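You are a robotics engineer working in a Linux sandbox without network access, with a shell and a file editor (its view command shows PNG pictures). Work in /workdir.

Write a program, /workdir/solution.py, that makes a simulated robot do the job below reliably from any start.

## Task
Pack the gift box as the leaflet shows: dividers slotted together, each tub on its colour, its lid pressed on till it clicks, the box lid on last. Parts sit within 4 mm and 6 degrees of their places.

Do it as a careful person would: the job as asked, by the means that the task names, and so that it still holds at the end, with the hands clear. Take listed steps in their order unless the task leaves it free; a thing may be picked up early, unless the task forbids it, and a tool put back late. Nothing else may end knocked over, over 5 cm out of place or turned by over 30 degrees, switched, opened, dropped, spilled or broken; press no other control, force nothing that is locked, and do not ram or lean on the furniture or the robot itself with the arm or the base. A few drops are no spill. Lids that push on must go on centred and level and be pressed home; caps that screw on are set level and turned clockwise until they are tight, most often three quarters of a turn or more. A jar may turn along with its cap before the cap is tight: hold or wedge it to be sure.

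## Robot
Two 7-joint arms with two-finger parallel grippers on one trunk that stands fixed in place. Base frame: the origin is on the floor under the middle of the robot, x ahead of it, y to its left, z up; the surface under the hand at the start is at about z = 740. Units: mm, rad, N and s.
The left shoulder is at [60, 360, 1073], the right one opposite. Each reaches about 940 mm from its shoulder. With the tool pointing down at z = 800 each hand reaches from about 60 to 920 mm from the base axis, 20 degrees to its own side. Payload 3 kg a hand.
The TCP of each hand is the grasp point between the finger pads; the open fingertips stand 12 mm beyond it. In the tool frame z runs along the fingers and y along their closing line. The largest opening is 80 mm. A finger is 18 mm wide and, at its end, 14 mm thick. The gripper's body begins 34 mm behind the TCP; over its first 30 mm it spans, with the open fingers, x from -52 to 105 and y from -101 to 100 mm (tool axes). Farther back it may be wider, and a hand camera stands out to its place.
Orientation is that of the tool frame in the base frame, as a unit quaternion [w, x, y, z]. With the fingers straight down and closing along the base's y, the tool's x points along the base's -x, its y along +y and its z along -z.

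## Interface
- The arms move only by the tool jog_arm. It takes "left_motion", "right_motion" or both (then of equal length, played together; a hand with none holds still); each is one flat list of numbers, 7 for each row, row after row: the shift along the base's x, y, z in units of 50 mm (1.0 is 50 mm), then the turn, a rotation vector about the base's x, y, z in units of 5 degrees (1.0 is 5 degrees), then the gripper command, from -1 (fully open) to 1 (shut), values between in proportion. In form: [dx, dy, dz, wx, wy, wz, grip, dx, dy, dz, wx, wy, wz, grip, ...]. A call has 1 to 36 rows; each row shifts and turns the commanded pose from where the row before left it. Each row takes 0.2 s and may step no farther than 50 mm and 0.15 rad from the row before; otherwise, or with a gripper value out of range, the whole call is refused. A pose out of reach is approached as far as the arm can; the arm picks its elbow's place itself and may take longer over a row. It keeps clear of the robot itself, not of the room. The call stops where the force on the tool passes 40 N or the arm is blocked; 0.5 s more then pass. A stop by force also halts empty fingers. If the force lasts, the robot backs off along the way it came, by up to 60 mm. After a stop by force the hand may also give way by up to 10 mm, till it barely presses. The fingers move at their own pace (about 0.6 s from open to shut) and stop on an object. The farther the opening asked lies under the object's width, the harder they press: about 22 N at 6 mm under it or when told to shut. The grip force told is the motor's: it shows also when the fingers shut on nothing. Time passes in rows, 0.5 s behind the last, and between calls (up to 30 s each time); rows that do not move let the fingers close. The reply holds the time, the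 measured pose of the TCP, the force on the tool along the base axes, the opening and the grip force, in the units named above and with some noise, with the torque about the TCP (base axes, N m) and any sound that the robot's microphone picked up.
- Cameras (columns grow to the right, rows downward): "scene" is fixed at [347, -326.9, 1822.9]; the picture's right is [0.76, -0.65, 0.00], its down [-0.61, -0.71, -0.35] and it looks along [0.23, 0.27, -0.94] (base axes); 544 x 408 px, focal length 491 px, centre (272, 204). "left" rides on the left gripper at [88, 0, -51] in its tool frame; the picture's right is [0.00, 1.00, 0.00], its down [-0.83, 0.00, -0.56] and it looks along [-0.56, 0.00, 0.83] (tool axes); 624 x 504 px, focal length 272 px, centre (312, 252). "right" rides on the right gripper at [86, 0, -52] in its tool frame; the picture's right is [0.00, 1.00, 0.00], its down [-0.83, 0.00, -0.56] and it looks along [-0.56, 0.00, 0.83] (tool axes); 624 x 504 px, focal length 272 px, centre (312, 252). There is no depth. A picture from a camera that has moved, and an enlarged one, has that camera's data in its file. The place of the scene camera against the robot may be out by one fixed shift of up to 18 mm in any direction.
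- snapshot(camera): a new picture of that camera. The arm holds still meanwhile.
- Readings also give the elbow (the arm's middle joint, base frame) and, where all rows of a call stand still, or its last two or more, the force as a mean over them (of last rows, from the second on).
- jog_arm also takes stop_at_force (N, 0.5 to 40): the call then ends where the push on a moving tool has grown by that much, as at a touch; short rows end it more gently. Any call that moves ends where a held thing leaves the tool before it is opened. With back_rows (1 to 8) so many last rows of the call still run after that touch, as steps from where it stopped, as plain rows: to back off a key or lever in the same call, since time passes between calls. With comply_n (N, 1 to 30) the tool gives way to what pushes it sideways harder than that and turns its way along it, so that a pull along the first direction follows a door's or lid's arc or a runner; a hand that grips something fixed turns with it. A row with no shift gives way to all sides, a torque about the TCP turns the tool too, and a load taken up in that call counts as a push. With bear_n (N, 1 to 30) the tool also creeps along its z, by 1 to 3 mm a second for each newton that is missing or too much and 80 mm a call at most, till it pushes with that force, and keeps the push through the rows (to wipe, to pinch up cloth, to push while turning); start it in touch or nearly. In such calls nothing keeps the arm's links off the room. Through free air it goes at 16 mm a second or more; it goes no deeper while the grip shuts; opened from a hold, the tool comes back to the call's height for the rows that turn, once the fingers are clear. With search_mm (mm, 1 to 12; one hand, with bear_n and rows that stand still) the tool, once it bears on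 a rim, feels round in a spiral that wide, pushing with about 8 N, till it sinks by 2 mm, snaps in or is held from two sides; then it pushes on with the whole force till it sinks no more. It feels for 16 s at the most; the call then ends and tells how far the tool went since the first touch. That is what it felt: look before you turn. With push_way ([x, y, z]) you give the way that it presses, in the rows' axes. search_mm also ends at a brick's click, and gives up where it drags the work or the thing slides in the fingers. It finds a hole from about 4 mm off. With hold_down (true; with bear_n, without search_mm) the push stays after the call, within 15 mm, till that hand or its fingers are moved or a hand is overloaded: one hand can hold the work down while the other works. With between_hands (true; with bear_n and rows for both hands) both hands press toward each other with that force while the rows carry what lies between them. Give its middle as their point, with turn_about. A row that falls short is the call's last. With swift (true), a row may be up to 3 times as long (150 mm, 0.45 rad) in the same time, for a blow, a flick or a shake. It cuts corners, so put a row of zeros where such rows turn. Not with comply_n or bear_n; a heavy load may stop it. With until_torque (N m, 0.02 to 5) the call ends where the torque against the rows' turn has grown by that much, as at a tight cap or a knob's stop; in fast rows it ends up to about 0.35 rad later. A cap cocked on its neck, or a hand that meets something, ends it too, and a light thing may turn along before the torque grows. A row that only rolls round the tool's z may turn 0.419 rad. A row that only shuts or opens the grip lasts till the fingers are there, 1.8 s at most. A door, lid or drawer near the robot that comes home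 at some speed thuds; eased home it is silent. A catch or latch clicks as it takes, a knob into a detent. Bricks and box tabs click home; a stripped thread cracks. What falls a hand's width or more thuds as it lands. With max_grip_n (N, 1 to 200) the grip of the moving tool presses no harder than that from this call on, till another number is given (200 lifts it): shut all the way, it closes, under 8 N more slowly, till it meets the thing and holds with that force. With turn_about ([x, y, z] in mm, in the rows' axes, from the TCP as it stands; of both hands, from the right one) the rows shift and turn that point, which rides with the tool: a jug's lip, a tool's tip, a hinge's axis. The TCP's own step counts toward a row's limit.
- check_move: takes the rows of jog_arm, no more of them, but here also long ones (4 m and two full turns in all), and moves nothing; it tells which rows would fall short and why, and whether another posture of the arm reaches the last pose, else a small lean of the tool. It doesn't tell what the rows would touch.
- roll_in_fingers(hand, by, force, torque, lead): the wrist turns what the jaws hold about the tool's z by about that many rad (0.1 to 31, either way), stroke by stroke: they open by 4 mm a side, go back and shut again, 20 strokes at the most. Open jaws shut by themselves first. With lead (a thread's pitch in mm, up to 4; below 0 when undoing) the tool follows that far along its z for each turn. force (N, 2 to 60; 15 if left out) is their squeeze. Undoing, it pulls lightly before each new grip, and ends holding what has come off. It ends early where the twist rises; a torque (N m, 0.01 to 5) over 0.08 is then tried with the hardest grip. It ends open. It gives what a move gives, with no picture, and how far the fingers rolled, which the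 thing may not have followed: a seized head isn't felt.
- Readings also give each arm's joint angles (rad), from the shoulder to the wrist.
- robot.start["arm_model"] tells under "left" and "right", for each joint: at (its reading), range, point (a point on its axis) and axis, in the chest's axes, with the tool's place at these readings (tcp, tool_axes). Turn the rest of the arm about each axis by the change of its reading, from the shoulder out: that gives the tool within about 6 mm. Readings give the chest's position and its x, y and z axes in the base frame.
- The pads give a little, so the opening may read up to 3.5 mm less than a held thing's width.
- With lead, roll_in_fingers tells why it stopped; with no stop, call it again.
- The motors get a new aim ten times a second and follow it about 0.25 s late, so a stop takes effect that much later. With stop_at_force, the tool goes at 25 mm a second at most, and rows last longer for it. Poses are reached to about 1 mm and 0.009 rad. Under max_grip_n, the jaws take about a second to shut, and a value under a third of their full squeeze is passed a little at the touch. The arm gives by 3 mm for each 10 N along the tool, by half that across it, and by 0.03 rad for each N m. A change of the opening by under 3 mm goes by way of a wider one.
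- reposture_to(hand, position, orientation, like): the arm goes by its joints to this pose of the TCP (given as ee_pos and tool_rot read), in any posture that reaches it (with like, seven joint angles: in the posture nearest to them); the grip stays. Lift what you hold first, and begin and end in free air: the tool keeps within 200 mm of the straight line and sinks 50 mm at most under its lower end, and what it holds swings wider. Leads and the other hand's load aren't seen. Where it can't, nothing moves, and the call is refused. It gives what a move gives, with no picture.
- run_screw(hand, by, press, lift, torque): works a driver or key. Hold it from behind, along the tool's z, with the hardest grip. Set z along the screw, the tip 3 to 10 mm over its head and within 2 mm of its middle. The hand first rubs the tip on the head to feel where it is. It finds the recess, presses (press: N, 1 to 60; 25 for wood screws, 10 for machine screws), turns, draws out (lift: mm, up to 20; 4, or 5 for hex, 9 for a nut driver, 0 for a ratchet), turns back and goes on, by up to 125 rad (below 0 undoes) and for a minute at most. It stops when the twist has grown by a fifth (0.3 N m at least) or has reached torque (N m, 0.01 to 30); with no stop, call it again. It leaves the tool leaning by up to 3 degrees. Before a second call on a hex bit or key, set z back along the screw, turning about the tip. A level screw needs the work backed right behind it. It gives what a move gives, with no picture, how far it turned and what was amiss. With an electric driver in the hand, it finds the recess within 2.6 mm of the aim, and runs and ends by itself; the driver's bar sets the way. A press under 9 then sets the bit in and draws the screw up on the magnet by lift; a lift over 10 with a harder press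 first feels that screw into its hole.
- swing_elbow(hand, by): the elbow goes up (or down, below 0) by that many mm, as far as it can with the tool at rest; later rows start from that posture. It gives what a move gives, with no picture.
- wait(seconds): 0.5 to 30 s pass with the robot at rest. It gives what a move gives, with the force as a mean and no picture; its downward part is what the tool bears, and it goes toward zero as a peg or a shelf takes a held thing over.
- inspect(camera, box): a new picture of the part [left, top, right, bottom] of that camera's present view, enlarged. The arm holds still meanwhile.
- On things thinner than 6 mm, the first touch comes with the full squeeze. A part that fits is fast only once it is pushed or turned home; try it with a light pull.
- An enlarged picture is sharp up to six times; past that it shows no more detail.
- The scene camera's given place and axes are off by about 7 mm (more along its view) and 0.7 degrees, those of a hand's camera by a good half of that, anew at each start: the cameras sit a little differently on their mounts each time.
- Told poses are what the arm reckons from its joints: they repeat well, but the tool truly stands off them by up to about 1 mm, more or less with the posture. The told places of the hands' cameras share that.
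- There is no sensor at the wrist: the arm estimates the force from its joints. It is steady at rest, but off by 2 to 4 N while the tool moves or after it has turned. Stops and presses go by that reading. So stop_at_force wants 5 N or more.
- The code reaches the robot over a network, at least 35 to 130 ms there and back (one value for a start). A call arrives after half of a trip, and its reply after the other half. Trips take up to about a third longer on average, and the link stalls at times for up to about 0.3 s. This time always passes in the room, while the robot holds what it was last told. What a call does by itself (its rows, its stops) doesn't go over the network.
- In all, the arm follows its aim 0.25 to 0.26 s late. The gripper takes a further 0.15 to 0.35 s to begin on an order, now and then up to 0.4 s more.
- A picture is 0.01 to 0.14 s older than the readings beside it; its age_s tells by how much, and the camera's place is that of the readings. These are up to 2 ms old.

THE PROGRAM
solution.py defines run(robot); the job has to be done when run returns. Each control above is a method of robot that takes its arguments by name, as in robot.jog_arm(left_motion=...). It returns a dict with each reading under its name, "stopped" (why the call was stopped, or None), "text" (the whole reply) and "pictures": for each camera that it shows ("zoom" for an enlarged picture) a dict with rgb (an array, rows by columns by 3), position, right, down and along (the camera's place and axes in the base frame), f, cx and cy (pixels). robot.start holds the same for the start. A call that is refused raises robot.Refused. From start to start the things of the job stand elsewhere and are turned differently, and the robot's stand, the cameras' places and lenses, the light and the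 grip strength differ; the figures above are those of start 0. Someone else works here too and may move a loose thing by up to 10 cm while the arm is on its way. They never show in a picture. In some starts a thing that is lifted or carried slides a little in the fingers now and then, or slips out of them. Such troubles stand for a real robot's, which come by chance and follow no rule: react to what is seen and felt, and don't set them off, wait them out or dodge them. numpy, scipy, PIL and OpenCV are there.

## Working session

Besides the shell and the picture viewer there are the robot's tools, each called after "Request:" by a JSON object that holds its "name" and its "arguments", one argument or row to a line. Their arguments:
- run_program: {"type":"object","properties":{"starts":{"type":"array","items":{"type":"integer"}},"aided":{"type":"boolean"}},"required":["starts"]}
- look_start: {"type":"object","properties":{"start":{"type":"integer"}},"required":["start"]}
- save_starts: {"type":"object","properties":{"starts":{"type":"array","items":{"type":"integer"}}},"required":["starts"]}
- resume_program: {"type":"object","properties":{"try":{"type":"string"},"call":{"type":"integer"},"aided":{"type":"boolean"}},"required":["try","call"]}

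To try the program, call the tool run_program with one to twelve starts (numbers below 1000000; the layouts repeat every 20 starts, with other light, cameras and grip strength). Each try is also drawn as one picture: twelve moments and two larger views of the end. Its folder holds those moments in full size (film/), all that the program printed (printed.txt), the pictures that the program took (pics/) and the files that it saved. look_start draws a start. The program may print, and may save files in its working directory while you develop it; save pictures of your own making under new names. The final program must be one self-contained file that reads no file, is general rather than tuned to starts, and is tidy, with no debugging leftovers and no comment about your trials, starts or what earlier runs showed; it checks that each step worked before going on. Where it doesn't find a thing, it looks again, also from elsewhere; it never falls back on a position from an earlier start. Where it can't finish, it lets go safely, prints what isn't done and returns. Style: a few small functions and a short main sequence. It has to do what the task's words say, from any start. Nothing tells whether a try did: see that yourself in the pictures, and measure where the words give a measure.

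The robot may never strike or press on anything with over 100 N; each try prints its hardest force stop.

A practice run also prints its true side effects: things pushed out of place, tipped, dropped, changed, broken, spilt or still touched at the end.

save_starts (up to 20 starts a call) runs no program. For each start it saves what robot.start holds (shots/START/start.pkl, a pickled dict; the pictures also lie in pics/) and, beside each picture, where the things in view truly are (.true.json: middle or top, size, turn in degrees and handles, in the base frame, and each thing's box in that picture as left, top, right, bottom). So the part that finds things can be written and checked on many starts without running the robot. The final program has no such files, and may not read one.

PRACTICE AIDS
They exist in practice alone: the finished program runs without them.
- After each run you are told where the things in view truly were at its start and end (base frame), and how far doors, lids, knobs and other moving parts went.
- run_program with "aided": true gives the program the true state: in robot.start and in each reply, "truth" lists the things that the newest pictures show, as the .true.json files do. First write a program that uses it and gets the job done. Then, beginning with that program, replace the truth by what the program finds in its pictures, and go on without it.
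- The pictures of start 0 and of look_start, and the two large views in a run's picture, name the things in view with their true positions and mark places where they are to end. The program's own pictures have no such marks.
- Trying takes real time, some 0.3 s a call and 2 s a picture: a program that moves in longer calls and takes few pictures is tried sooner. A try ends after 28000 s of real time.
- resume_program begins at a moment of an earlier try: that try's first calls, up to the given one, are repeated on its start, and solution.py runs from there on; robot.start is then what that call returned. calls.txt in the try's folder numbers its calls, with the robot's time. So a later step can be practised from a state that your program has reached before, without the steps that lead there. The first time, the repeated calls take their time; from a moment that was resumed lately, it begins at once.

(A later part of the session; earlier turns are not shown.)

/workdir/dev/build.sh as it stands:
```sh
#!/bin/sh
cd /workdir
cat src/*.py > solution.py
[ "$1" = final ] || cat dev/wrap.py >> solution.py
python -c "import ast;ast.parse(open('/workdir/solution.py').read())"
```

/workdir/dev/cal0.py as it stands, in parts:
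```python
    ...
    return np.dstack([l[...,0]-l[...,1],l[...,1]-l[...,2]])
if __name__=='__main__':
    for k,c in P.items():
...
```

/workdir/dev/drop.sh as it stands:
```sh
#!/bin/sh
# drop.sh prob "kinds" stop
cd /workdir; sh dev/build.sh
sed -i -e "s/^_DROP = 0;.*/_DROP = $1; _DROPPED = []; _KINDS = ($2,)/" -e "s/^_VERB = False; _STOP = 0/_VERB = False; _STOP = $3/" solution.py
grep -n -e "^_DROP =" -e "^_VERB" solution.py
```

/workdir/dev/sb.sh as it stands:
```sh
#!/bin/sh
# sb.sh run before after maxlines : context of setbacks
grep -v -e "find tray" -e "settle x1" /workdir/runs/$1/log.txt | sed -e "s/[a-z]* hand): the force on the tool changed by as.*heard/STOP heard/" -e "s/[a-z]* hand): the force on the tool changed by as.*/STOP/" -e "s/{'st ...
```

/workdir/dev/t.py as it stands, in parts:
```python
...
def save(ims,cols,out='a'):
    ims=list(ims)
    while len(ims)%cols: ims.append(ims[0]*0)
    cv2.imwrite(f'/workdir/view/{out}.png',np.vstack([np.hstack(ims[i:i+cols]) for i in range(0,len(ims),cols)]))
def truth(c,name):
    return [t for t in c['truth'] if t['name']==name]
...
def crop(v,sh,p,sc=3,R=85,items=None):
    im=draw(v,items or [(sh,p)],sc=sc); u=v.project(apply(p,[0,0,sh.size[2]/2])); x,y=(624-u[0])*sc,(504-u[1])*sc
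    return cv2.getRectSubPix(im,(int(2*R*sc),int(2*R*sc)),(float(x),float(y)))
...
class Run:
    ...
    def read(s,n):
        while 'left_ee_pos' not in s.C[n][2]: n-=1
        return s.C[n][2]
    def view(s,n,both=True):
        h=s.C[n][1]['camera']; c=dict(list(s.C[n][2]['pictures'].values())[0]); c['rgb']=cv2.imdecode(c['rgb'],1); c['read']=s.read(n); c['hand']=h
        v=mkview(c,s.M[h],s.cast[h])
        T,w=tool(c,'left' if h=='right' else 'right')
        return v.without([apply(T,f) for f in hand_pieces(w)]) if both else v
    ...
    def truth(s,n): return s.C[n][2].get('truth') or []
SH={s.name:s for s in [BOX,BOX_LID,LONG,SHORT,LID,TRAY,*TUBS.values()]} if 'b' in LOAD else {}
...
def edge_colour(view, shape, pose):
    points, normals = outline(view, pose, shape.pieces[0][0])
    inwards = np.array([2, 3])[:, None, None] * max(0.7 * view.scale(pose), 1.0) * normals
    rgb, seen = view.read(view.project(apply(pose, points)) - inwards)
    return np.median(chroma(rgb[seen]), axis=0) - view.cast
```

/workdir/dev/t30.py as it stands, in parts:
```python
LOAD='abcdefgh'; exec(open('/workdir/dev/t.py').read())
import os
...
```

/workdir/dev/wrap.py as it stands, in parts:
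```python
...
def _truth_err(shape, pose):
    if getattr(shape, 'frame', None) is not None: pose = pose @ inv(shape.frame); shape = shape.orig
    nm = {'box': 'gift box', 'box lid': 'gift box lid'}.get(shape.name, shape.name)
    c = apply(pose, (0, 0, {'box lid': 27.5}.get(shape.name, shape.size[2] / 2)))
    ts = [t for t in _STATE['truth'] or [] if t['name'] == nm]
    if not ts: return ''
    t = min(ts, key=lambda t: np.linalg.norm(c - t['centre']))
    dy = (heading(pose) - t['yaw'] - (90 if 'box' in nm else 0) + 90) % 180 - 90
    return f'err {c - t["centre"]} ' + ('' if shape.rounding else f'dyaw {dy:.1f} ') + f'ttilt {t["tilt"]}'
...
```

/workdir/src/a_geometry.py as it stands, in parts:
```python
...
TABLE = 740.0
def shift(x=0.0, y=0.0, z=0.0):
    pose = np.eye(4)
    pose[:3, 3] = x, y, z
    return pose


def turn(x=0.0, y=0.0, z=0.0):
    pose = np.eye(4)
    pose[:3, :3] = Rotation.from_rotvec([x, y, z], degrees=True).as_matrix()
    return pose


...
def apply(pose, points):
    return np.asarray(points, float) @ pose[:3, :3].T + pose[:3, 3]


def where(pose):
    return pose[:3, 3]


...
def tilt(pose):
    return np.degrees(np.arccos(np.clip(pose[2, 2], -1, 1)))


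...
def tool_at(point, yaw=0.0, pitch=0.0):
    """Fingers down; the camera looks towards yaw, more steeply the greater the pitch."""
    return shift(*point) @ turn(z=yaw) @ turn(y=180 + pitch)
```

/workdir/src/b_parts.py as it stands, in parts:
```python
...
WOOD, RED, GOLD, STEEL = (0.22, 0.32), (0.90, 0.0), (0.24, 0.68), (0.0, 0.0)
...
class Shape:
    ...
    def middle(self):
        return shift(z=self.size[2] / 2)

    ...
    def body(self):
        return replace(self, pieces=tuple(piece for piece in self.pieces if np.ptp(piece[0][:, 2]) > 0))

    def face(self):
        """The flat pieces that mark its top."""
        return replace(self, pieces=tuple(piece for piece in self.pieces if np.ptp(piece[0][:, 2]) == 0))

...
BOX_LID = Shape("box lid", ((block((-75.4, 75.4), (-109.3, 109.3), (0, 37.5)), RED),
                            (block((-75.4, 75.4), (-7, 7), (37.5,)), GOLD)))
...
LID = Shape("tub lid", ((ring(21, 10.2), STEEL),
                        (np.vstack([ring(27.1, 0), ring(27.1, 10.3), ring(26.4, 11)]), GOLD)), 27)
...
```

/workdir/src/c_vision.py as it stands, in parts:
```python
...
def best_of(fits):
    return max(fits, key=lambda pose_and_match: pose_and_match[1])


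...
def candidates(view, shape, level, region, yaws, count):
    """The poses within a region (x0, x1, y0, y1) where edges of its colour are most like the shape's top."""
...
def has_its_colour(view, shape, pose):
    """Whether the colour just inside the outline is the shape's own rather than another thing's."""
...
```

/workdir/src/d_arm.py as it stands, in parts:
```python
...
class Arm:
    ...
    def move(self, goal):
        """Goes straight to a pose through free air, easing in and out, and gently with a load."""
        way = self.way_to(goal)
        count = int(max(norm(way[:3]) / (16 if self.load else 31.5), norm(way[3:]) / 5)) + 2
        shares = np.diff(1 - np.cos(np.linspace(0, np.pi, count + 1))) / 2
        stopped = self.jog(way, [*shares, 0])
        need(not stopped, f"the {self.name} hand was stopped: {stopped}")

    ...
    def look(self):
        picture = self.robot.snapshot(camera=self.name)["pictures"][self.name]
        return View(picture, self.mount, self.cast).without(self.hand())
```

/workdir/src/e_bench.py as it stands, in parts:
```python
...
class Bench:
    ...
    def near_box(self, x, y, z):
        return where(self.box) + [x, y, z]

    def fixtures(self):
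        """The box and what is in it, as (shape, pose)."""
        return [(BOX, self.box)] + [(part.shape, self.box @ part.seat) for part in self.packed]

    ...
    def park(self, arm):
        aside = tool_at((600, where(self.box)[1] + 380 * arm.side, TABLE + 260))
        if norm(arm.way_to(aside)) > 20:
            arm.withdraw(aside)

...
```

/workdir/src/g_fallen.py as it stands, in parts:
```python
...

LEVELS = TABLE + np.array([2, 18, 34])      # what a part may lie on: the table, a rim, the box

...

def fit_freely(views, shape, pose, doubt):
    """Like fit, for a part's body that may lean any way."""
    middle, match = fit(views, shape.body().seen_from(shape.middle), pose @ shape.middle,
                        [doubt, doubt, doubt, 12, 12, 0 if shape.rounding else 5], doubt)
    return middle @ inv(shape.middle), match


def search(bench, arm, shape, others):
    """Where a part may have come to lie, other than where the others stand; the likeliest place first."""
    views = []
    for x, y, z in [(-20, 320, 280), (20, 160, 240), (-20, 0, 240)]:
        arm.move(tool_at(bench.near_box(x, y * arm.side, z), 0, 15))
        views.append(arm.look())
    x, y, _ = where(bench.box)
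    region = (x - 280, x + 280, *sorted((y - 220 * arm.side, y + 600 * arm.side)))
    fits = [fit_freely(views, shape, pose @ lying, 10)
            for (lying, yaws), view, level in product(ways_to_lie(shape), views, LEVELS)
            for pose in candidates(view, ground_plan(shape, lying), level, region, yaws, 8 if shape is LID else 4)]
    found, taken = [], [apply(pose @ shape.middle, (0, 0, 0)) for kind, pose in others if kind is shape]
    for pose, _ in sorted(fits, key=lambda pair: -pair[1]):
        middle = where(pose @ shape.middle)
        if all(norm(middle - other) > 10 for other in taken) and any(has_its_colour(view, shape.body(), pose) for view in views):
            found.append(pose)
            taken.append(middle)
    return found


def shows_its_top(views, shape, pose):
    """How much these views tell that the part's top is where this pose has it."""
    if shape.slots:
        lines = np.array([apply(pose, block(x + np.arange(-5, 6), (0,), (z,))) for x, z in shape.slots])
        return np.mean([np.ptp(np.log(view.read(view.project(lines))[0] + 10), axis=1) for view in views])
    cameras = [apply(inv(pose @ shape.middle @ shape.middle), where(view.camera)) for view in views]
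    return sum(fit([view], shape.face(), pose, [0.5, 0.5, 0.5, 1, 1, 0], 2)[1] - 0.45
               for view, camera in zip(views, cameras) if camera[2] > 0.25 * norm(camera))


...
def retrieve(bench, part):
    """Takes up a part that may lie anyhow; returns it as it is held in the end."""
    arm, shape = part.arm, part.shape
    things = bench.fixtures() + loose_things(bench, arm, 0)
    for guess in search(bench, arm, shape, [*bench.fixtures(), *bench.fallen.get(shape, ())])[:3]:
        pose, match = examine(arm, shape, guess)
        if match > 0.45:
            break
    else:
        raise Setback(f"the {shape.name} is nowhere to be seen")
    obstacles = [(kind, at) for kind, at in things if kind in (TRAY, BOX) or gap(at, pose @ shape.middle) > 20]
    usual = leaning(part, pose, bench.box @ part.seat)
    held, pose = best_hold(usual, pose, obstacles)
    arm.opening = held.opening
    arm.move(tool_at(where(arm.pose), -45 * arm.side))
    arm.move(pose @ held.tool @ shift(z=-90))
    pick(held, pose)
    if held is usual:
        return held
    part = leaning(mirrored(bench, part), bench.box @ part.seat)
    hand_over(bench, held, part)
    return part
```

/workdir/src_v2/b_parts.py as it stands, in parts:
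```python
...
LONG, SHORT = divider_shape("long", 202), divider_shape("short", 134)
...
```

```bash
cd /workdir; for s in 5 6 7 8; do echo "--- $s"; grep -e "^!!" -e "search" -e "examine" -e "  hold" -e "^== close" runs/027_start$s/log.txt | sed -e 's/  */ /g' -e 's/\[ /[/g' -e 's/\.0//g' -e 's/\. / /g' -e 's/\.\]/]/g' -e 's/tub lid //' | head -42 | cut -c1-140; done
```

```text
--- 5
!! SETBACK the left hand was stopped: stopped in row 6 (left hand): the held thing left the tool; the commanded pose is now the measured one
 search walnut tub [488 411 762 2] [492 401 791 15] [486 421 764 80] [487 408 795 96] truth [([487, 409, 761], 0)] 8s
 examine walnut tub [488 410.6 759.4] tilt 2 m=0.71 truth [([487, 409, 761], 0)]
 hold usual lean 2 yaw -45 room 9
== close_tub pistachio call 231
!! DROP 12 17 [([681, -85, 786], 25)]
 search [601 -364 761 5] [590 -76 780 27] [590 -83 771 11] [524 -205 763 6] truth [([681, -85, 786], 25)] 4s
 examine [603.3 -365.9 750.2] tilt 1 m=0.72 truth [([681, -85, 786], 25)]
 hold usual lean 1 yaw 46 room 3.3
!! SETBACK the is not where it was
 search [611 -294 750 1] [603 -365 750 2] [604 -214 751 11] [523 -212 749 6] truth [([677, -85, 785], 30)] 4s
 examine [611.6 -294.1 750 ] tilt 1 m=0.74 truth [([677, -85, 785], 30)]
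 hold usual lean 1 yaw 25 room 6
 search [611 -293 750 2] [603 -363 750 4] [603 -211 751 10] [523 -210 750 7] truth [([675, -91, 782], 40)] 4s
 examine [611.7 -293.2 750.4] tilt 2 m=0.64 truth [([675, -91, 782], 40)]
 hold usual lean 2 yaw 26 room 4.7
!! SETBACK the pistachio tub is not in its place
--- 6
== close_tub pistachio call 199
!! DROP 2 9 [([619, -338, 757], 16)]
 search [619 -339 757 16] [503 -534 769 7] [572 -171 780 26] [599 -456 766 7] truth [([619, -338, 757], 16)] 2s
 examine [619 -339 757.4] tilt 17 m=0.80 truth [([619, -338, 757], 16)]
 hold usual lean 17 yaw 11 room 9
== close_tub walnut call 251
!! DROP 11 17 [([588, -193, 786], 24)]
 search [588 -193 786 21] [602 -465 761 9] [653 -155 765 5] [651 -179 769 1] truth [([588, -193, 786], 24)] 2s
 examine [587.8 -193.5 786.8] tilt 23 m=0.82 truth [([588, -193, 786], 24)]
 hold usual lean 23 yaw 7 room 6
== close_tub almond call 302
!! DROP 2 17 []
 search [541 -449 749 6] [650 -179 771 4] [600 -456 765 7] [654 -152 762 4] truth [] 3s
 examine [543.1 -448.4 746.1] tilt 177 m=0.63 truth []
 hold other 180 lean 3 yaw 30 room 7.8
== close_tub date call 381
!! DROP 17 25 []
 search [599 -159 795 1] [603 -313 760 0] [653 -90 765 11] [522 -316 761 12] truth [] 4s
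 examine [599.2 -158.7 795.6] tilt 2 m=0.77 truth []
 hold usual lean 2 yaw 10 room 5.5
== close_tub cashew call 431
!! DROP 4 20 [([614, -275, 757], 17)]
 search [614 -275 757 15] [654 -90 771 8] [579 -94 773 3] [651 -179 771 4] truth [([614, -275, 757], 17)] 3s
 examine [614 -275.3 757.3] tilt 16 m=0.83 truth [([614, -275, 757], 17)]
 hold usual lean 16 yaw 14 room 9
== close_tub raisin call 479
!! DROP 10 11 [([585, 35, 757], 162)]
 search [586 32 757 14] [579 -94 772 4] [652 -179 769 1] [657 -8 754 2] truth [([585, 35, 757], 162)] 5s
 examine [584.9 34.2 757.4] tilt 160 m=0.71 truth [([585, 35, 757], 162)]
 hold other 180 lean 20 yaw 59 room 6
!! SETBACK the right hand does not reach
 search [586 36 754 17] [585 29 762 18] [579 -95 771 5] [654 -95 766 3] truth [([585, 35, 757], 162)] 2s
 examine [585 34.2 757.2] tilt 159 m=0.74 truth [([585, 35, 757], 162)]
 hold other 180 lean 21 yaw 59 room 6.5
!! SETBACK the right hand does not reach
!! SETBACK no is to be seen
 search [585 29 762 18] [651 -179 770 1] [656 -9 755 2] [578 -95 772 4] truth [([585, 35, 757], 162)] 2s
 examine [585.2 34.3 757.1] tilt 159 m=0.68 truth [([585, 35, 757], 162)]
 hold other 180 lean 21 yaw 60 room 6.9
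!! SETBACK the right hand does not reach
 search [586 36 755 18] [579 -95 773 3] [657 -7 754 2] [651 -179 769 2] truth [([585, 35, 757], 162)] 4s
 examine [585 34.3 757.3] tilt 159 m=0.74 truth [([585, 35, 757], 162)]
--- 7
== close_tub pistachio call 200
!! DROP 13 15 [([731, -84, 785], 23)]
 search [721 70 742 6] [631 -94 781 27] [647 -105 770 3] [642 -80 745 7] truth [([731, -84, 785], 23)] 2s
 examine [717.5 66.7 739.8] tilt 148 m=00 truth [([731, -84, 785], 23)]
 examine [636 -92.8 783.9] tilt 149 m=0.36 truth [([731, -84, 785], 23)]
 examine [644.2 -109.2 779.5] tilt 155 m=0.34 truth [([731, -84, 785], 23)]
 search [720 70 743 7] [653 -211 760 9] [651 -358 763 9] [573 -284 763 9] truth [([731, -84, 785], 23)] 4s
 examine [718.2 65 739.6] tilt 160 m=00 truth [([731, -84, 785], 23)]
 examine [653.4 -212.7 749.5] tilt 2 m=0.75 truth [([731, -84, 785], 23)]
 hold usual lean 2 yaw 47 room 3.1
 search [654 -365 750 1] [655 -214 751 5] [575 -212 751 3] [574 -288 751 1] truth [([753, -89, 765], 55)] 3s
 examine [654.5 -365 750 ] tilt 1 m=0.66 truth [([753, -89, 765], 55)]
 hold usual lean 1 yaw 45 room 3.3
== close_tub walnut call 343
!! DROP 7 9 [([753, -90, 765], 55), ([652, -83, 786], 24)]
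 search [652 -81 786 21] [574 -210 764 2] [711 49 760 9] [653 -219 763 11] truth [([753, -90, 765], 55), ([652, -83, 786], 24)] 5s
 examine [652 -81.8 786.4] tilt 23 m=0.67 truth [([753, -90, 765], 55), ([652, -83, 786], 24)]
 hold usual lean 23 yaw 122 room 0.4
!! SETBACK the fingers met something beside the tub lid
 search [653 -81 786 22] [721 73 740 6] [654 -218 760 10] [711 -103 771 7] truth [([753, -90, 765], 55), ([652, -83, 786], 24)] 4s
 examine [652.2 -81.7 786.4] tilt 22 m=0.58 truth [([753, -90, 765], 55), ([652, -83, 786], 24)]
 hold usual lean 22 yaw 121 room 1
== close_tub almond call 418
!! DROP 8 19 [([753, -90, 765], 55)]
 search [727 -288 753 8] [716 -72 759 4] [645 -70 756 3] [712 -103 771 2] truth [([753, -90, 765], 55)] 4s
 examine [727.8 -289 752.3] tilt 13 m=0.79 truth [([753, -90, 765], 55)]
 hold usual lean 13 yaw 5 room 8.4
== close_tub date call 467
!! DROP 10 14 [([657, -35, 793], 4), ([754, -90, 765], 54)]
 search [657 -33 793 5] [705 37 775 12] [712 -16 771 5] [575 -211 762 4] truth [([657, -35, 793], 4), ([754, -90, 765], 54)] 5s
 examine [656.5 -33.6 793.8] tilt 3 m=0.73 truth [([657, -35, 793], 4), ([754, -90, 765], 54)]
 hold usual lean 3 yaw 31 room 5.2
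== close_tub cashew call 515
!! DROP 9 12 [([754, -90, 765], 54), ([752, 36, 765], 56)]
 search [708 -92 777 7] [639 -22 775 6] [712 -16 771 5] [716 65 749 9] truth [([754, -90, 765], 54), ([752, 36, 765], 56)] 3s
 examine [704.2 -98.4 783.9] tilt 1 m=0.66 truth [([754, -90, 765], 54), ([752, 36, 765], 56)]
 hold usual lean 1 yaw 44 room 9
!! SETBACK the right hand was stopped: stopped in row 3 (right hand): the force on the tool passed its limit at 45 N (the readings are from 
!! SETBACK no is to be seen
 search [710 -92 776 7] [716 65 749 9] [639 -25 777 2] [712 -16 770 6] truth [([754, -91, 765], 54), ([764, 36, 760], 37)] 4s
 examine [706.5 -97.8 783.7] tilt 1 m=0.64 truth [([754, -91, 765], 54), ([764, 36, 760], 37)]
 hold usual lean 1 yaw 45 room 8.5
--- 8
== close_tub pistachio call 200
!! DROP 0 16 []
 search [607 -281 750 1] [591 -92 780 26] [605 -80 773 11] [602 -364 767 13] truth [] 2s
 examine [606.8 -280.4 749.2] tilt 0 m=0.82 truth []
 hold usual lean 0 yaw 35 room 5.1
== close_tub walnut call 250
!! DROP 14 16 [([618, -72, 792], 31)]
 search [620 -73 787 15] [601 -200 759 8] [677 -73 759 12] [524 -211 766 9] truth [([618, -72, 792], 31)] 3s
 examine [618 -71.4 791.4] tilt 30 m=0.77 truth [([618, -72, 792], 31)]
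 hold usual lean 30 yaw 87 room 1.4
!! SETBACK the is not seen in the hand
 search [604 -366 750 1] [603 -197 750 0] [523 -214 749 4] [602 -361 760 11] truth [([618, -73, 785], 22)] 4s
 examine [603 -365.2 749.3] tilt 0 m=0.83 truth [([618, -73, 785], 22)]
 hold usual lean 0 yaw 45 room 3.9
 search [604 -365 750 2] [523 -214 749 3] [603 -197 751 4] [679 -96 769 3] truth [([605, -71, 782], 30)] 4s
 examine [603.7 -364.8 749.3] tilt 1 m=0.73 truth [([605, -71, 782], 30)]
 hold usual lean 1 yaw 45 room 3.3
!! SETBACK the walnut tub is not in its place
```

```bash
cd /workdir; cat > dev/t31.py <<'E'
LOAD='abcdefgh'; exec(open('/workdir/dev/t.py').read())
import os
def cases(pat):
    for d in sorted(glob.glob(f'/workdir/runs/{pat}')):
        name=os.path.basename(d); R=Run(name); last=[]; seen=set()
        for l in R.log.split('\n'):
            if 'snapshot' in l: last.append(int(re.findall(r'#(\d+)',l)[0]))
            if l.startswith('    search'):
                nm=re.findall(r'search (.*?) (?:\[|truth)',l)[0]; tr=eval(re.findall(r'truth (\[.*\])',l)[0])
                key=str([np.round(np.array(t[0])/4) for t in tr])
                if key in seen and tr: continue
                seen.add(key); yield name,R,last[-3:],SH[nm],tr
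if __name__=='__main__' and len(sys.argv)>1:
    ims=[]
    for name,R,ns,sh,tr in cases(sys.argv[1]):
        if not tr: continue
        c,tl=tr[-1]; print(name,ns,tr)
        for n in ns[1:]:
            v=R.view(n); im=crop(v,sh,shift(*c),2.4,42,items=[(replace(sh,pieces=()),np.eye(4))]); cv2.putText(im,f'{name[-2:]} {n} {tl}',(2,12),0,.45,(0,255,0)); ims.append(im)
    save(ims,8)
E
python dev/t31.py '027*'; sh dev/sb.sh 027_start6 6 0 400 | grep -B6 -m1 "does not reach"
```

```text
027_start5 [131, 133, 135] [([487.0, 409.0, 761.0], 0)]
027_start5 [254, 256, 258] [([681.0, -85.0, 786.0], 25)]
027_start5 [324, 326, 328] [([677.0, -85.0, 785.0], 30)]
027_start5 [528, 530, 532] [([675.0, -91.0, 782.0], 40)]
027_start6 [221, 223, 225] [([619.0, -338.0, 757.0], 16)]
027_start6 [272, 274, 276] [([588.0, -193.0, 786.0], 24)]
027_start6 [453, 455, 457] [([614.0, -275.0, 757.0], 17)]
027_start6 [500, 502, 504] [([585.0, 35.0, 757.0], 162)]
027_start7 [221, 223, 225] [([731.0, -84.0, 785.0], 23)]
027_start7 [315, 317, 319] [([753.0, -89.0, 765.0], 55)]
027_start7 [363, 365, 367] [([753.0, -90.0, 765.0], 55), ([652.0, -83.0, 786.0], 24)]
027_start7 [487, 489, 491] [([657.0, -35.0, 793.0], 4), ([754.0, -90.0, 765.0], 54)]
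027_start7 [536, 538, 540] [([754.0, -90.0, 765.0], 54), ([752.0, 36.0, 765.0], 56)]
027_start7 [581, 583, 585] [([754.0, -91.0, 765.0], 54), ([764.0, 36.0, 760.0], 37)]
027_start7 [642, 644, 646] [([761.0, -91.0, 761.0], 41), ([765.0, 36.0, 760.0], 36)]
027_start8 [270, 272, 274] [([618.0, -72.0, 792.0], 31)]
027_start8 [354, 356, 358] [([618.0, -73.0, 785.0], 22)]
027_start8 [554, 556, 558] [([605.0, -71.0, 782.0], 30)]
 #506 S'right'}
 #508 S'right'}
 #510 S'right'}
 examine tub lid [584.9 34.2 757.4] tilt 160 m=0.71 truth [([585.0, 35.0, 757.0], 162)]
 hold other 180 lean 20 yaw 59 room 6.0
 pick tub lid [585.2 36.1 762.5] yaw 132 lean 180.0
!! SETBACK the right hand does not reach
```

View /workdir/view/a.png

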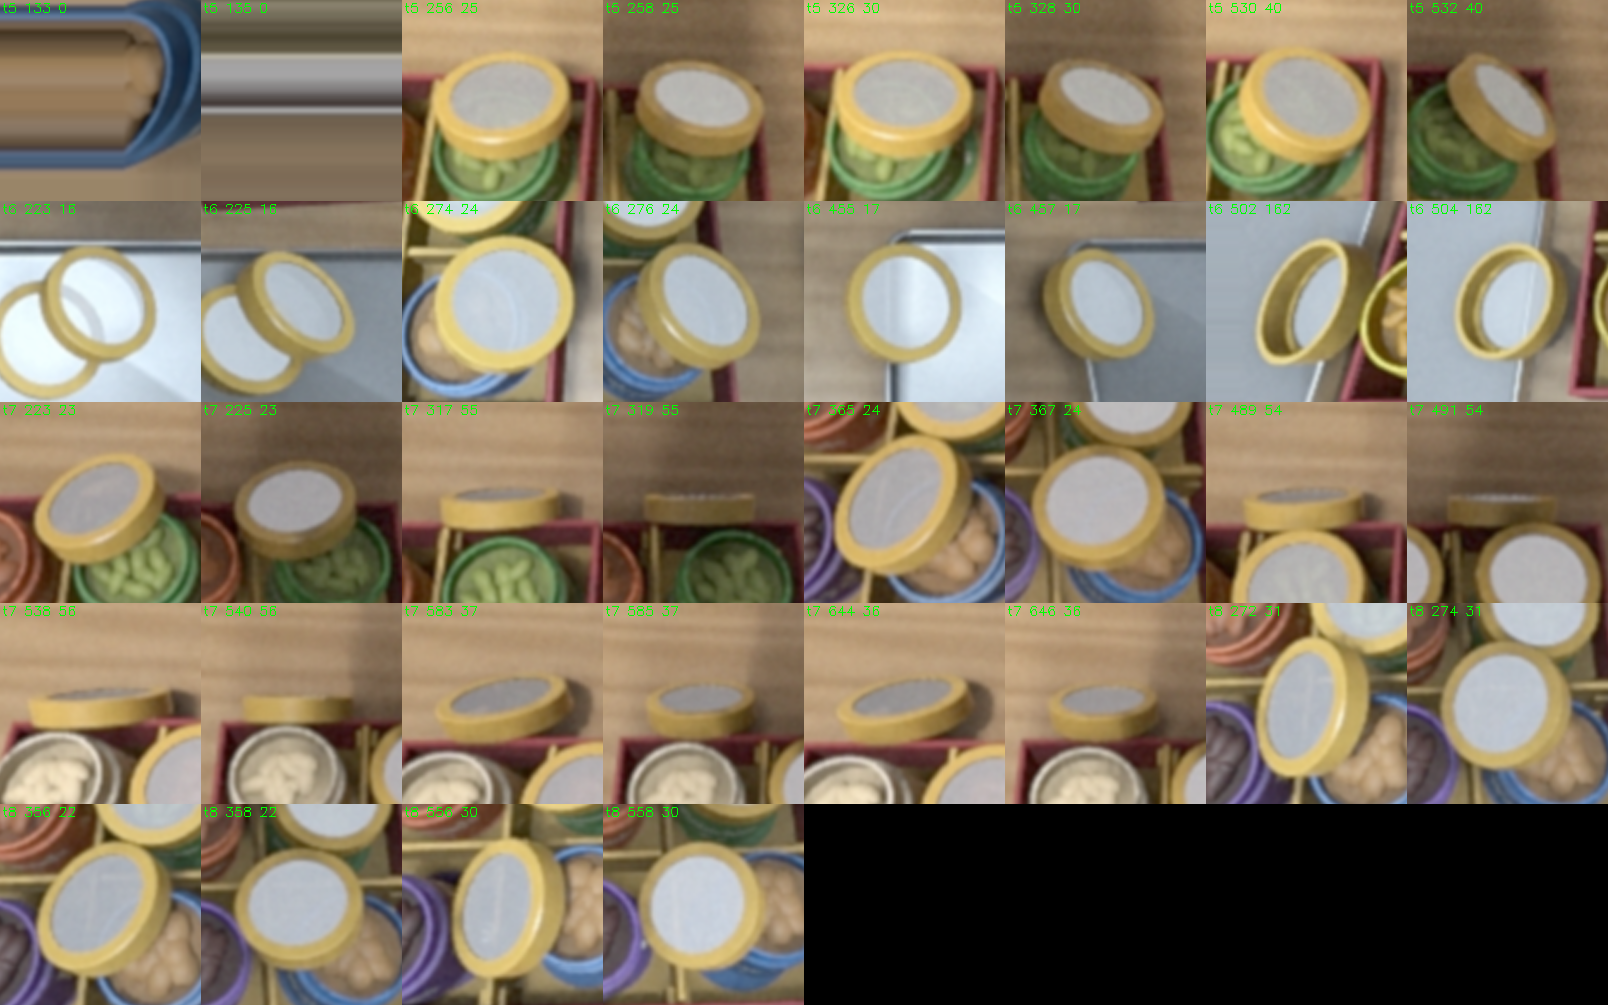

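```bash
cd /workdir; python - <<'E'
import pickle
C=pickle.load(open('runs/027_start6/calls.pkl','rb'))
for i in range(511,518):
    r=C[i][2]; print(i,C[i][0],r.get('right_ee_pos'),r.get('right_joint angles'),r.get('left_ee_pos'),r.get('right_elbow'),[l[:200] for l in r['text'].split('\n') if ':' not in l[:22] or 'short' in l or 'note' in l][:3])
E
```

```text
511 jog_arm [535.8, 32.7, 843.3] [0.403, 0.55, 0.297, 1.955, -0.25, 0.675, 0.065] [599.7, 273.3, 1000.3] [264.1, -247.0, 1301.0] ["right joints allow a turn about the tool's z of: [2.793, -4.189]"]
512 jog_arm [577.1, 59.7, 848.3] [0.531, 0.764, 0.244, 1.508, -0.375, 1.133, -0.054] [599.7, 273.5, 1000.3] [287.9, -203.1, 1246.0] ['right hand out of reach, approached as far as the arm can: row 5 (row 5: the arm would meet the other arm; short by 10.0 mm and 0.07 rad)', "right joints allow a turn about the tool's z of: [2.443, -3.84]"]
513 jog_arm [578.5, 57.8, 839.0] [0.532, 0.784, 0.239, 1.499, -0.382, 1.131, -0.061] [599.7, 273.3, 1000.2] [291.0, -201.2, 1240.1] ['right hand out of reach, approached as far as the arm can: row 2 (row 2: the arm would meet the other arm; short by 23.0 mm and 0.035 rad)', "right joints allow a turn about the tool's z of: [2.269, -0.175]"]
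514 jog_arm [578.6, 57.7, 838.1] [0.532, 0.784, 0.239, 1.499, -0.382, 1.129, -0.061] [599.7, 273.3, 1000.2] [291.0, -201.2, 1240.1] ['right hand out of reach, approached as far as the arm can: row 1 (row 1: the arm would meet the other arm; short by 13.0 mm and 0.017 rad)', "right joints allow a turn about the tool's z of: [1.92, 0.0]"]
515 jog_arm [578.6, 57.7, 838.1] [0.532, 0.784, 0.239, 1.499, -0.382, 1.129, -0.061] [599.7, 273.3, 1000.2] [291.0, -201.2, 1240.1] ['right hand out of reach, approached as far as the arm can: row 1 (row 1: the arm would meet the other arm; short by 14.0 mm and 0.017 rad)', "right joints allow a turn about the tool's z of: [1.92, 0.0]"]
516 jog_arm [579.1, 57.3, 840.2] [0.565, 0.775, 0.195, 1.503, -0.349, 1.124, -0.08] [599.8, 273.2, 1000.3] [286.9, -197.0, 1242.0] ["right joints allow a turn about the tool's z of: [1.396, 0.0]"]
517 jog_arm [599.4, -486.6, 999.3] [-0.079, 0.103, -0.154, 2.135, 0.014, 0.909, -0.239] [599.7, 273.3, 1000.3] [172.0, -381.1, 1378.9] ["right joints allow a turn about the tool's z of: [2.269, -3.316]"]
```

```bash
cd /workdir; python - <<'E'
s=open('src/g_fallen.py').read()
a=s.index("LEVELS = "); b=s.index("def fit_freely")
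s=s[:a]+'''LEVELS = TABLE + np.array([2, 20, 38])      # what a part may lie on: the table, a rim, a tub


def ways_to_lie(shape):
    """Poses in which a part may come to rest, each with the yaws at which it looks different from above."""
    leans = (0,) if shape is BOX_LID else (0, 30, -30, 55, -55) if shape is LID else (0, 45, -45, 90)
    for lean in leans:
        lying = turn(x=lean) @ inv(shape.middle)
        lying = shift(z=-apply(lying, shape.points)[:, 2].min()) @ lying
        yield lying, np.arange(0, 180, 4 if not shape.rounding else 15 if lean else 180)


def ground_plan(shape, lying):
    """The outline of a lying part from above, at the height where it is widest."""
    points = apply(lying, shape.body().points)
    points[:, 2] = points[np.argmax(points[:, 0] + 0.01 * points[:, 2]), 2]
    return replace(shape, pieces=((points, shape.colour),))


'''+s[b:]
a=s.index("def search"); b=s.index("def shows_its_top")
s=s[:a]+'''def is_known(shape, pose, known):
    return any(kind is shape and norm(where(at @ shape.middle) - where(pose @ shape.middle)) < 9 for kind, at in known)


def sightings(views, shape, region, known):
    """Where a part may lie in these views, other than the known ones of its kind; the likeliest place first."""
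    fits = [fit_freely(views, shape, pose @ lying, 10)
            for (lying, yaws), view, level in product(ways_to_lie(shape), views, LEVELS)
            for pose in candidates(view, ground_plan(shape, lying), level, region, yaws, 10 if shape is LID else 3)]
    found = []
    for pose, match in sorted(fits, key=lambda pair: -pair[1]):
        if not is_known(shape, pose, known + found) and any(has_its_colour(view, shape.body(), pose) for view in views):
            found.append((shape, pose))
    return [pose for _, pose in found]


def search(bench, arm, shape, known):
    views, (x, y, _) = [], where(bench.box)
    for ahead, aside, height in [(40, 320, 280), (80, 160, 240), (50, 0, 240)]:
        arm.move(tool_at(bench.near_box(ahead, aside * arm.side, height), 0, 25))
        views.append(arm.look())
    return sightings(views, shape, (x - 280, x + 280, *sorted((y - 220 * arm.side, y + 600 * arm.side))), known)


'''+s[b:]
open('src/g_fallen.py','w').write(s)
s=open('src/e_bench.py').read()
s=s.replace("where(self.box)[1] + 380 * arm.side","where(self.box)[1] + 440 * arm.side")
open('src/e_bench.py','w').write(s)
E
cat > dev/t32.py <<'E'
import sys; pat=sys.argv.pop(); exec(open('/workdir/dev/t31.py').read())
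from multiprocessing import Pool
cv2.setNumThreads(1)
def one(k):
    name,R,ns,sh,tr=CS[k]; vs=[R.view(n) for n in ns]
    b=np.array(re.findall(r'box \[(.*?)\]',R.log)[1].split(),float); side=1 if R.C[ns[0]][1]['camera']=='left' else -1
    nm={'box lid':'gift box lid'}.get(sh.name,sh.name)
    known=[]
    for n in range(ns[0]-45,ns[2]+1): 
        known+=[(sh,shift(*t['centre'])@inv(sh.middle)) for t in R.truth(n) if t['name']==nm and t['tilt']<2 and sh in (LID,SHORT)]
    if sh is LID: known+=[(sh,shift(*t['centre'][:2],778.5)) for t in R.truth(ns[2]) if t['name'].endswith(' tub')]
    t0=time.time(); r=sightings(vs,sh,(b[0]-280,b[0]+280,*sorted((b[1]-220*side,b[1]+600*side))),known)
    out=f'{name} {ns[0]} {sh.name} {tr} {time.time()-t0:.0f}s: '
    for p in r[:4]:
        d=min(norm(where(p@sh.middle)-t[0]) for t in tr); out+=f' {fit_freely(vs,sh,p,3)[1]:.2f}'+(f'*({d:.0f},{tilt(p):.0f})' if d<15 else '')
    return out
CS=[c for c in cases(pat) if c[4]]
with Pool(8) as P:
    for o in P.map(one,range(len(CS))): print(o.replace('.0',''))
E
nproc; time python dev/t32.py '027*'
```

```text
2
027_start5 131 walnut tub [([487, 409, 761], 0)] 58s:  0.80*(3,2) 0.64 0.52 0.38
027_start5 254 tub lid [([681, -85, 786], 25)] 123s:  0.58 0.51 0.44 0.44
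027_start5 324 tub lid [([677, -85, 785], 30)] 122s:  0.54 0.50 0.63 0.42
027_start5 528 tub lid [([675, -91, 782], 40)] 121s:  0.79 0.54 0.51 0.42
027_start6 221 tub lid [([619, -338, 757], 16)] 125s:  0.87*(1,16) 0.89 0.59 0.58
027_start6 272 tub lid [([588, -193, 786], 24)] 123s:  0.85 0.81*(0,22) 0.57 0.54
027_start6 453 tub lid [([614, -275, 757], 17)] 120s:  0.78*(4,29) 0.50 0.44 0.47
027_start6 500 tub lid [([585, 35, 757], 162)] 122s:  0.72*(1,18) 0.52 0.48 0.40*(12,31)
027_start7 221 tub lid [([731, -84, 785], 23)] 114s:  0.73*(2,16) 0.57 0.61 0.47
027_start7 315 tub lid [([753, -89, 765], 55)] 104s:  0.64 0.45 0.42 0.44
027_start7 363 tub lid [([753, -90, 765], 55), ([652, -83, 786], 24)] 105s:  0.62 0.67*(2,22) 0.45 0.42
027_start7 487 tub lid [([657, -35, 793], 4), ([754, -90, 765], 54)] 104s:  0.69*(2,5) 0.52 0.48 0.39*(13,48)
027_start7 536 tub lid [([754, -90, 765], 54), ([752, 36, 765], 56)] 104s:  0.52 0.45 0.46 0.42
027_start7 581 tub lid [([754, -91, 765], 54), ([764, 36, 760], 37)] 102s:  0.49 0.48 0.40 0.41
027_start7 642 tub lid [([761, -91, 761], 41), ([765, 36, 760], 36)] 102s:  0.40 0.43 0.42 0.38
027_start8 270 tub lid [([618, -72, 792], 31)] 103s:  0.96 0.72*(1,30) 0.57 0.53
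027_start8 354 tub lid [([618, -73, 785], 22)] 65s:  0.93 0.75 0.68 0.62*(1,15)
027_start8 554 tub lid [([605, -71, 782], 30)] 28s:  0.75*(0,28) 0.59 0.73 0.54
real	4m14.574s
user	7m58.033s
sys	0m7.645s
```

```bash
cd /workdir; cat > dev/t33.py <<'E'
import sys; pat=sys.argv.pop(); exec(open('/workdir/dev/t31.py').read())
for name,R,ns,sh,tr in cases(pat):
    if not tr or sh is not LID: continue
    vs=[R.view(n) for n in ns]; c,tl=tr[-1]
    p,m=best_of(fit_freely(vs,sh,shift(*c)@turn(z=a)@turn(x=tl)@inv(sh.middle),4) for a in range(0,360,30))
    near=[min([norm(where(q@ly@sh.middle)-c) for ly,yaws in ways_to_lie(sh) for lv in LEVELS for q in candidates(v,ground_plan(sh,ly),lv,(c[0]-150,c[0]+100,c[1]-150,c[1]+150),yaws,4)]+[99]) for v in vs[1:]]
    print(name,ns[0],tl,f'm {m:.2f}',[bool(has_its_colour(v,sh.body(),p)) for v in vs],edge_colour(vs[1],sh.body(),p),np.round(near))
E
python dev/t33.py '027_start[57]'
```

```text
027_start5 254 25 m 0.73 [True, True, True] [0.19 0.7 ] [86. 85.]
027_start5 324 30 m 0.67 [True, True, True] [0.19 0.7 ] [80. 81.]
027_start5 528 40 m 0.70 [True, True, True] [0.2  0.71] [78. 78.]
027_start7 221 23 m 0.75 [True, True, True] [0.2  0.71] [94. 93.]
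027_start7 315 55 m 0.63 [True, True, True] [0.2  0.63] [99 99]
027_start7 363 24 m 0.70 [True, True, True] [0.21 0.67] [45. 10.]
027_start7 487 54 m 0.43 [True, True, True] [0.21 0.64] [44. 43.]
027_start7 536 56 m 0.66 [True, True, True] [0.21 0.63] [43. 36.]
027_start7 581 37 m 0.49 [True, True, True] [0.21 0.66] [54. 47.]
027_start7 642 36 m 0.52 [True, True, True] [0.21 0.63] [56. 49.]
```

```bash
cd /workdir; cat > dev/t34.py <<'E'
import sys; pat=sys.argv.pop(); exec(open('/workdir/dev/t31.py').read())
def gp2(shape,lying):
    pieces=[(apply(lying,c),col) for c,col in shape.pieces]
    h=apply(lying@shape.middle,(0,0,0))[2]
    return replace(shape,pieces=tuple((np.c_[c[:,:2],np.full(len(c),h)],col) for c,col in pieces[::-1]))
def gp3(shape,lying):
    s=gp2(shape,lying); return replace(s,pieces=((s.pieces[1][0],GOLD),))
_st=stencil
def blurred(shape,yaw,cell):
    m=_st(shape,yaw,cell); return cv2.GaussianBlur(m.real.copy(),(0,0),1.0)*2+2j*cv2.GaussianBlur(m.imag.copy(),(0,0),1.0)
for name,R,ns,sh,tr in cases(pat):
    if not tr or sh is not LID: continue
    vs=[R.view(n) for n in ns]; c,tl=tr[-1]; out=f'{name} {ns[0]} {tl}'
    for gp,stencil in ((ground_plan,_st),(gp2,_st),(gp3,_st),(gp2,blurred)):
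        ranks=[min([i for ly,yaws in ways_to_lie(sh) for lv in LEVELS[::2] for i,q in enumerate(candidates(v,gp(sh,ly),lv,(c[0]-200,c[0]+100,c[1]-200,c[1]+150),yaws[::2],25)) if norm(where(q@ly@sh.middle)-c)<14]+[99]) for v in vs[1:]]
        out+=f' | {ranks}'
    print(out,flush=True)
E
time python dev/t34.py '027_start[578]'
```

```text
027_start5 254 25 | [13, 13] | [0, 4] | [1, 4] | [0, 4]
027_start5 324 30 | [11, 11] | [1, 4] | [2, 4] | [0, 4]
027_start5 528 40 | [11, 99] | [1, 11] | [2, 7] | [1, 10]
027_start7 221 23 | [20, 13] | [0, 4] | [1, 4] | [1, 4]
027_start7 315 55 | [99, 99] | [4, 20] | [2, 99] | [2, 99]
027_start7 363 24 | [10, 4] | [1, 1] | [0, 2] | [1, 2]
027_start7 487 54 | [99, 99] | [24, 99] | [99, 99] | [99, 99]
027_start7 536 56 | [99, 99] | [24, 99] | [99, 99] | [99, 99]
027_start7 581 37 | [99, 99] | [11, 17] | [22, 21] | [13, 24]
027_start7 642 36 | [20, 19] | [12, 14] | [18, 99] | [13, 22]
027_start8 270 31 | [13, 5] | [0, 0] | [0, 3] | [0, 0]
027_start8 354 22 | [11, 8] | [1, 1] | [0, 2] | [1, 1]
027_start8 554 30 | [99, 8] | [2, 2] | [0, 3] | [2, 2]
real	0m43.977s
user	0m43.591s
sys	0m0.372s
```

```bash
cd /workdir; python - <<'E'
s=open('src/g_fallen.py').read()
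a=s.index("def ground_plan"); b=s.index("def fit_freely")
s=s[:a]+'''def ground_plan(shape, lying):
    """A lying part as it looks from above, at the height of its middle."""
    flatten = shift(z=where(lying @ shape.middle)[2]) @ np.diag([1, 1, 0, 1]) @ lying
    pieces = shape.body().pieces + shape.face().pieces
    return replace(shape, pieces=tuple((apply(flatten, corners), colour) for corners, colour in pieces))


'''+s[b:]
a=s.index("def is_known"); b=s.index("def shows_its_top")
s=s[:a]+'''def is_among(shape, pose, things):
    return any(kind is shape and norm(where(at @ shape.middle) - where(pose @ shape.middle)) < 10 for kind, at in things)


def search(bench, arm, shape, undisturbed):
    """Where a part may have come to lie, the likeliest place first; that of an undisturbed one is less likely."""
    views, found, (x, y, _) = [], [], where(bench.box)
    for ahead, aside, height, yaw in [(40, 320, 280, 0), (20, 120, 240, 0), (60, -70, 240, -90)]:
        arm.move(tool_at(bench.near_box(ahead, aside * arm.side, height), yaw * arm.side, 25))
        views.append(arm.look())
    region = (x - 280, x + 280, *sorted((y - 220 * arm.side, y + 600 * arm.side)))
    fits = [fit_freely(views, shape, pose @ lying, 10)
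            for (lying, yaws), view, level in product(ways_to_lie(shape), views, LEVELS)
            for pose in candidates(view, ground_plan(shape, lying), level, region, yaws, 10 if shape is LID else 3)]
    for pose, _ in sorted(fits, key=lambda pair: 0.35 * is_among(shape, pair[0], undisturbed) - pair[1]):
        if not is_among(shape, pose, bench.fixtures() + found) and any(has_its_colour(view, shape.body(), pose) for view in views):
            found.append((shape, pose))
    return [pose for _, pose in found]


'''+s[b:]
s=s.replace("search(bench, arm, shape, [*bench.fixtures(), *bench.fallen.get(shape, ())])[:3]","search(bench, arm, shape, bench.fallen.get(shape, things))[:4]")
s=s.replace("        if match > 0.45:\n            break","        if match > 0.45 and not is_among(shape, pose, bench.fixtures()):\n            break")
open('src/g_fallen.py','w').write(s)
E
sh dev/drop.sh 1 "'divider'" 3
```

```text
1150:_VERB = False; _STOP = 3
1224:_DROP = 1; _DROPPED = []; _KINDS = ('divider',)
```

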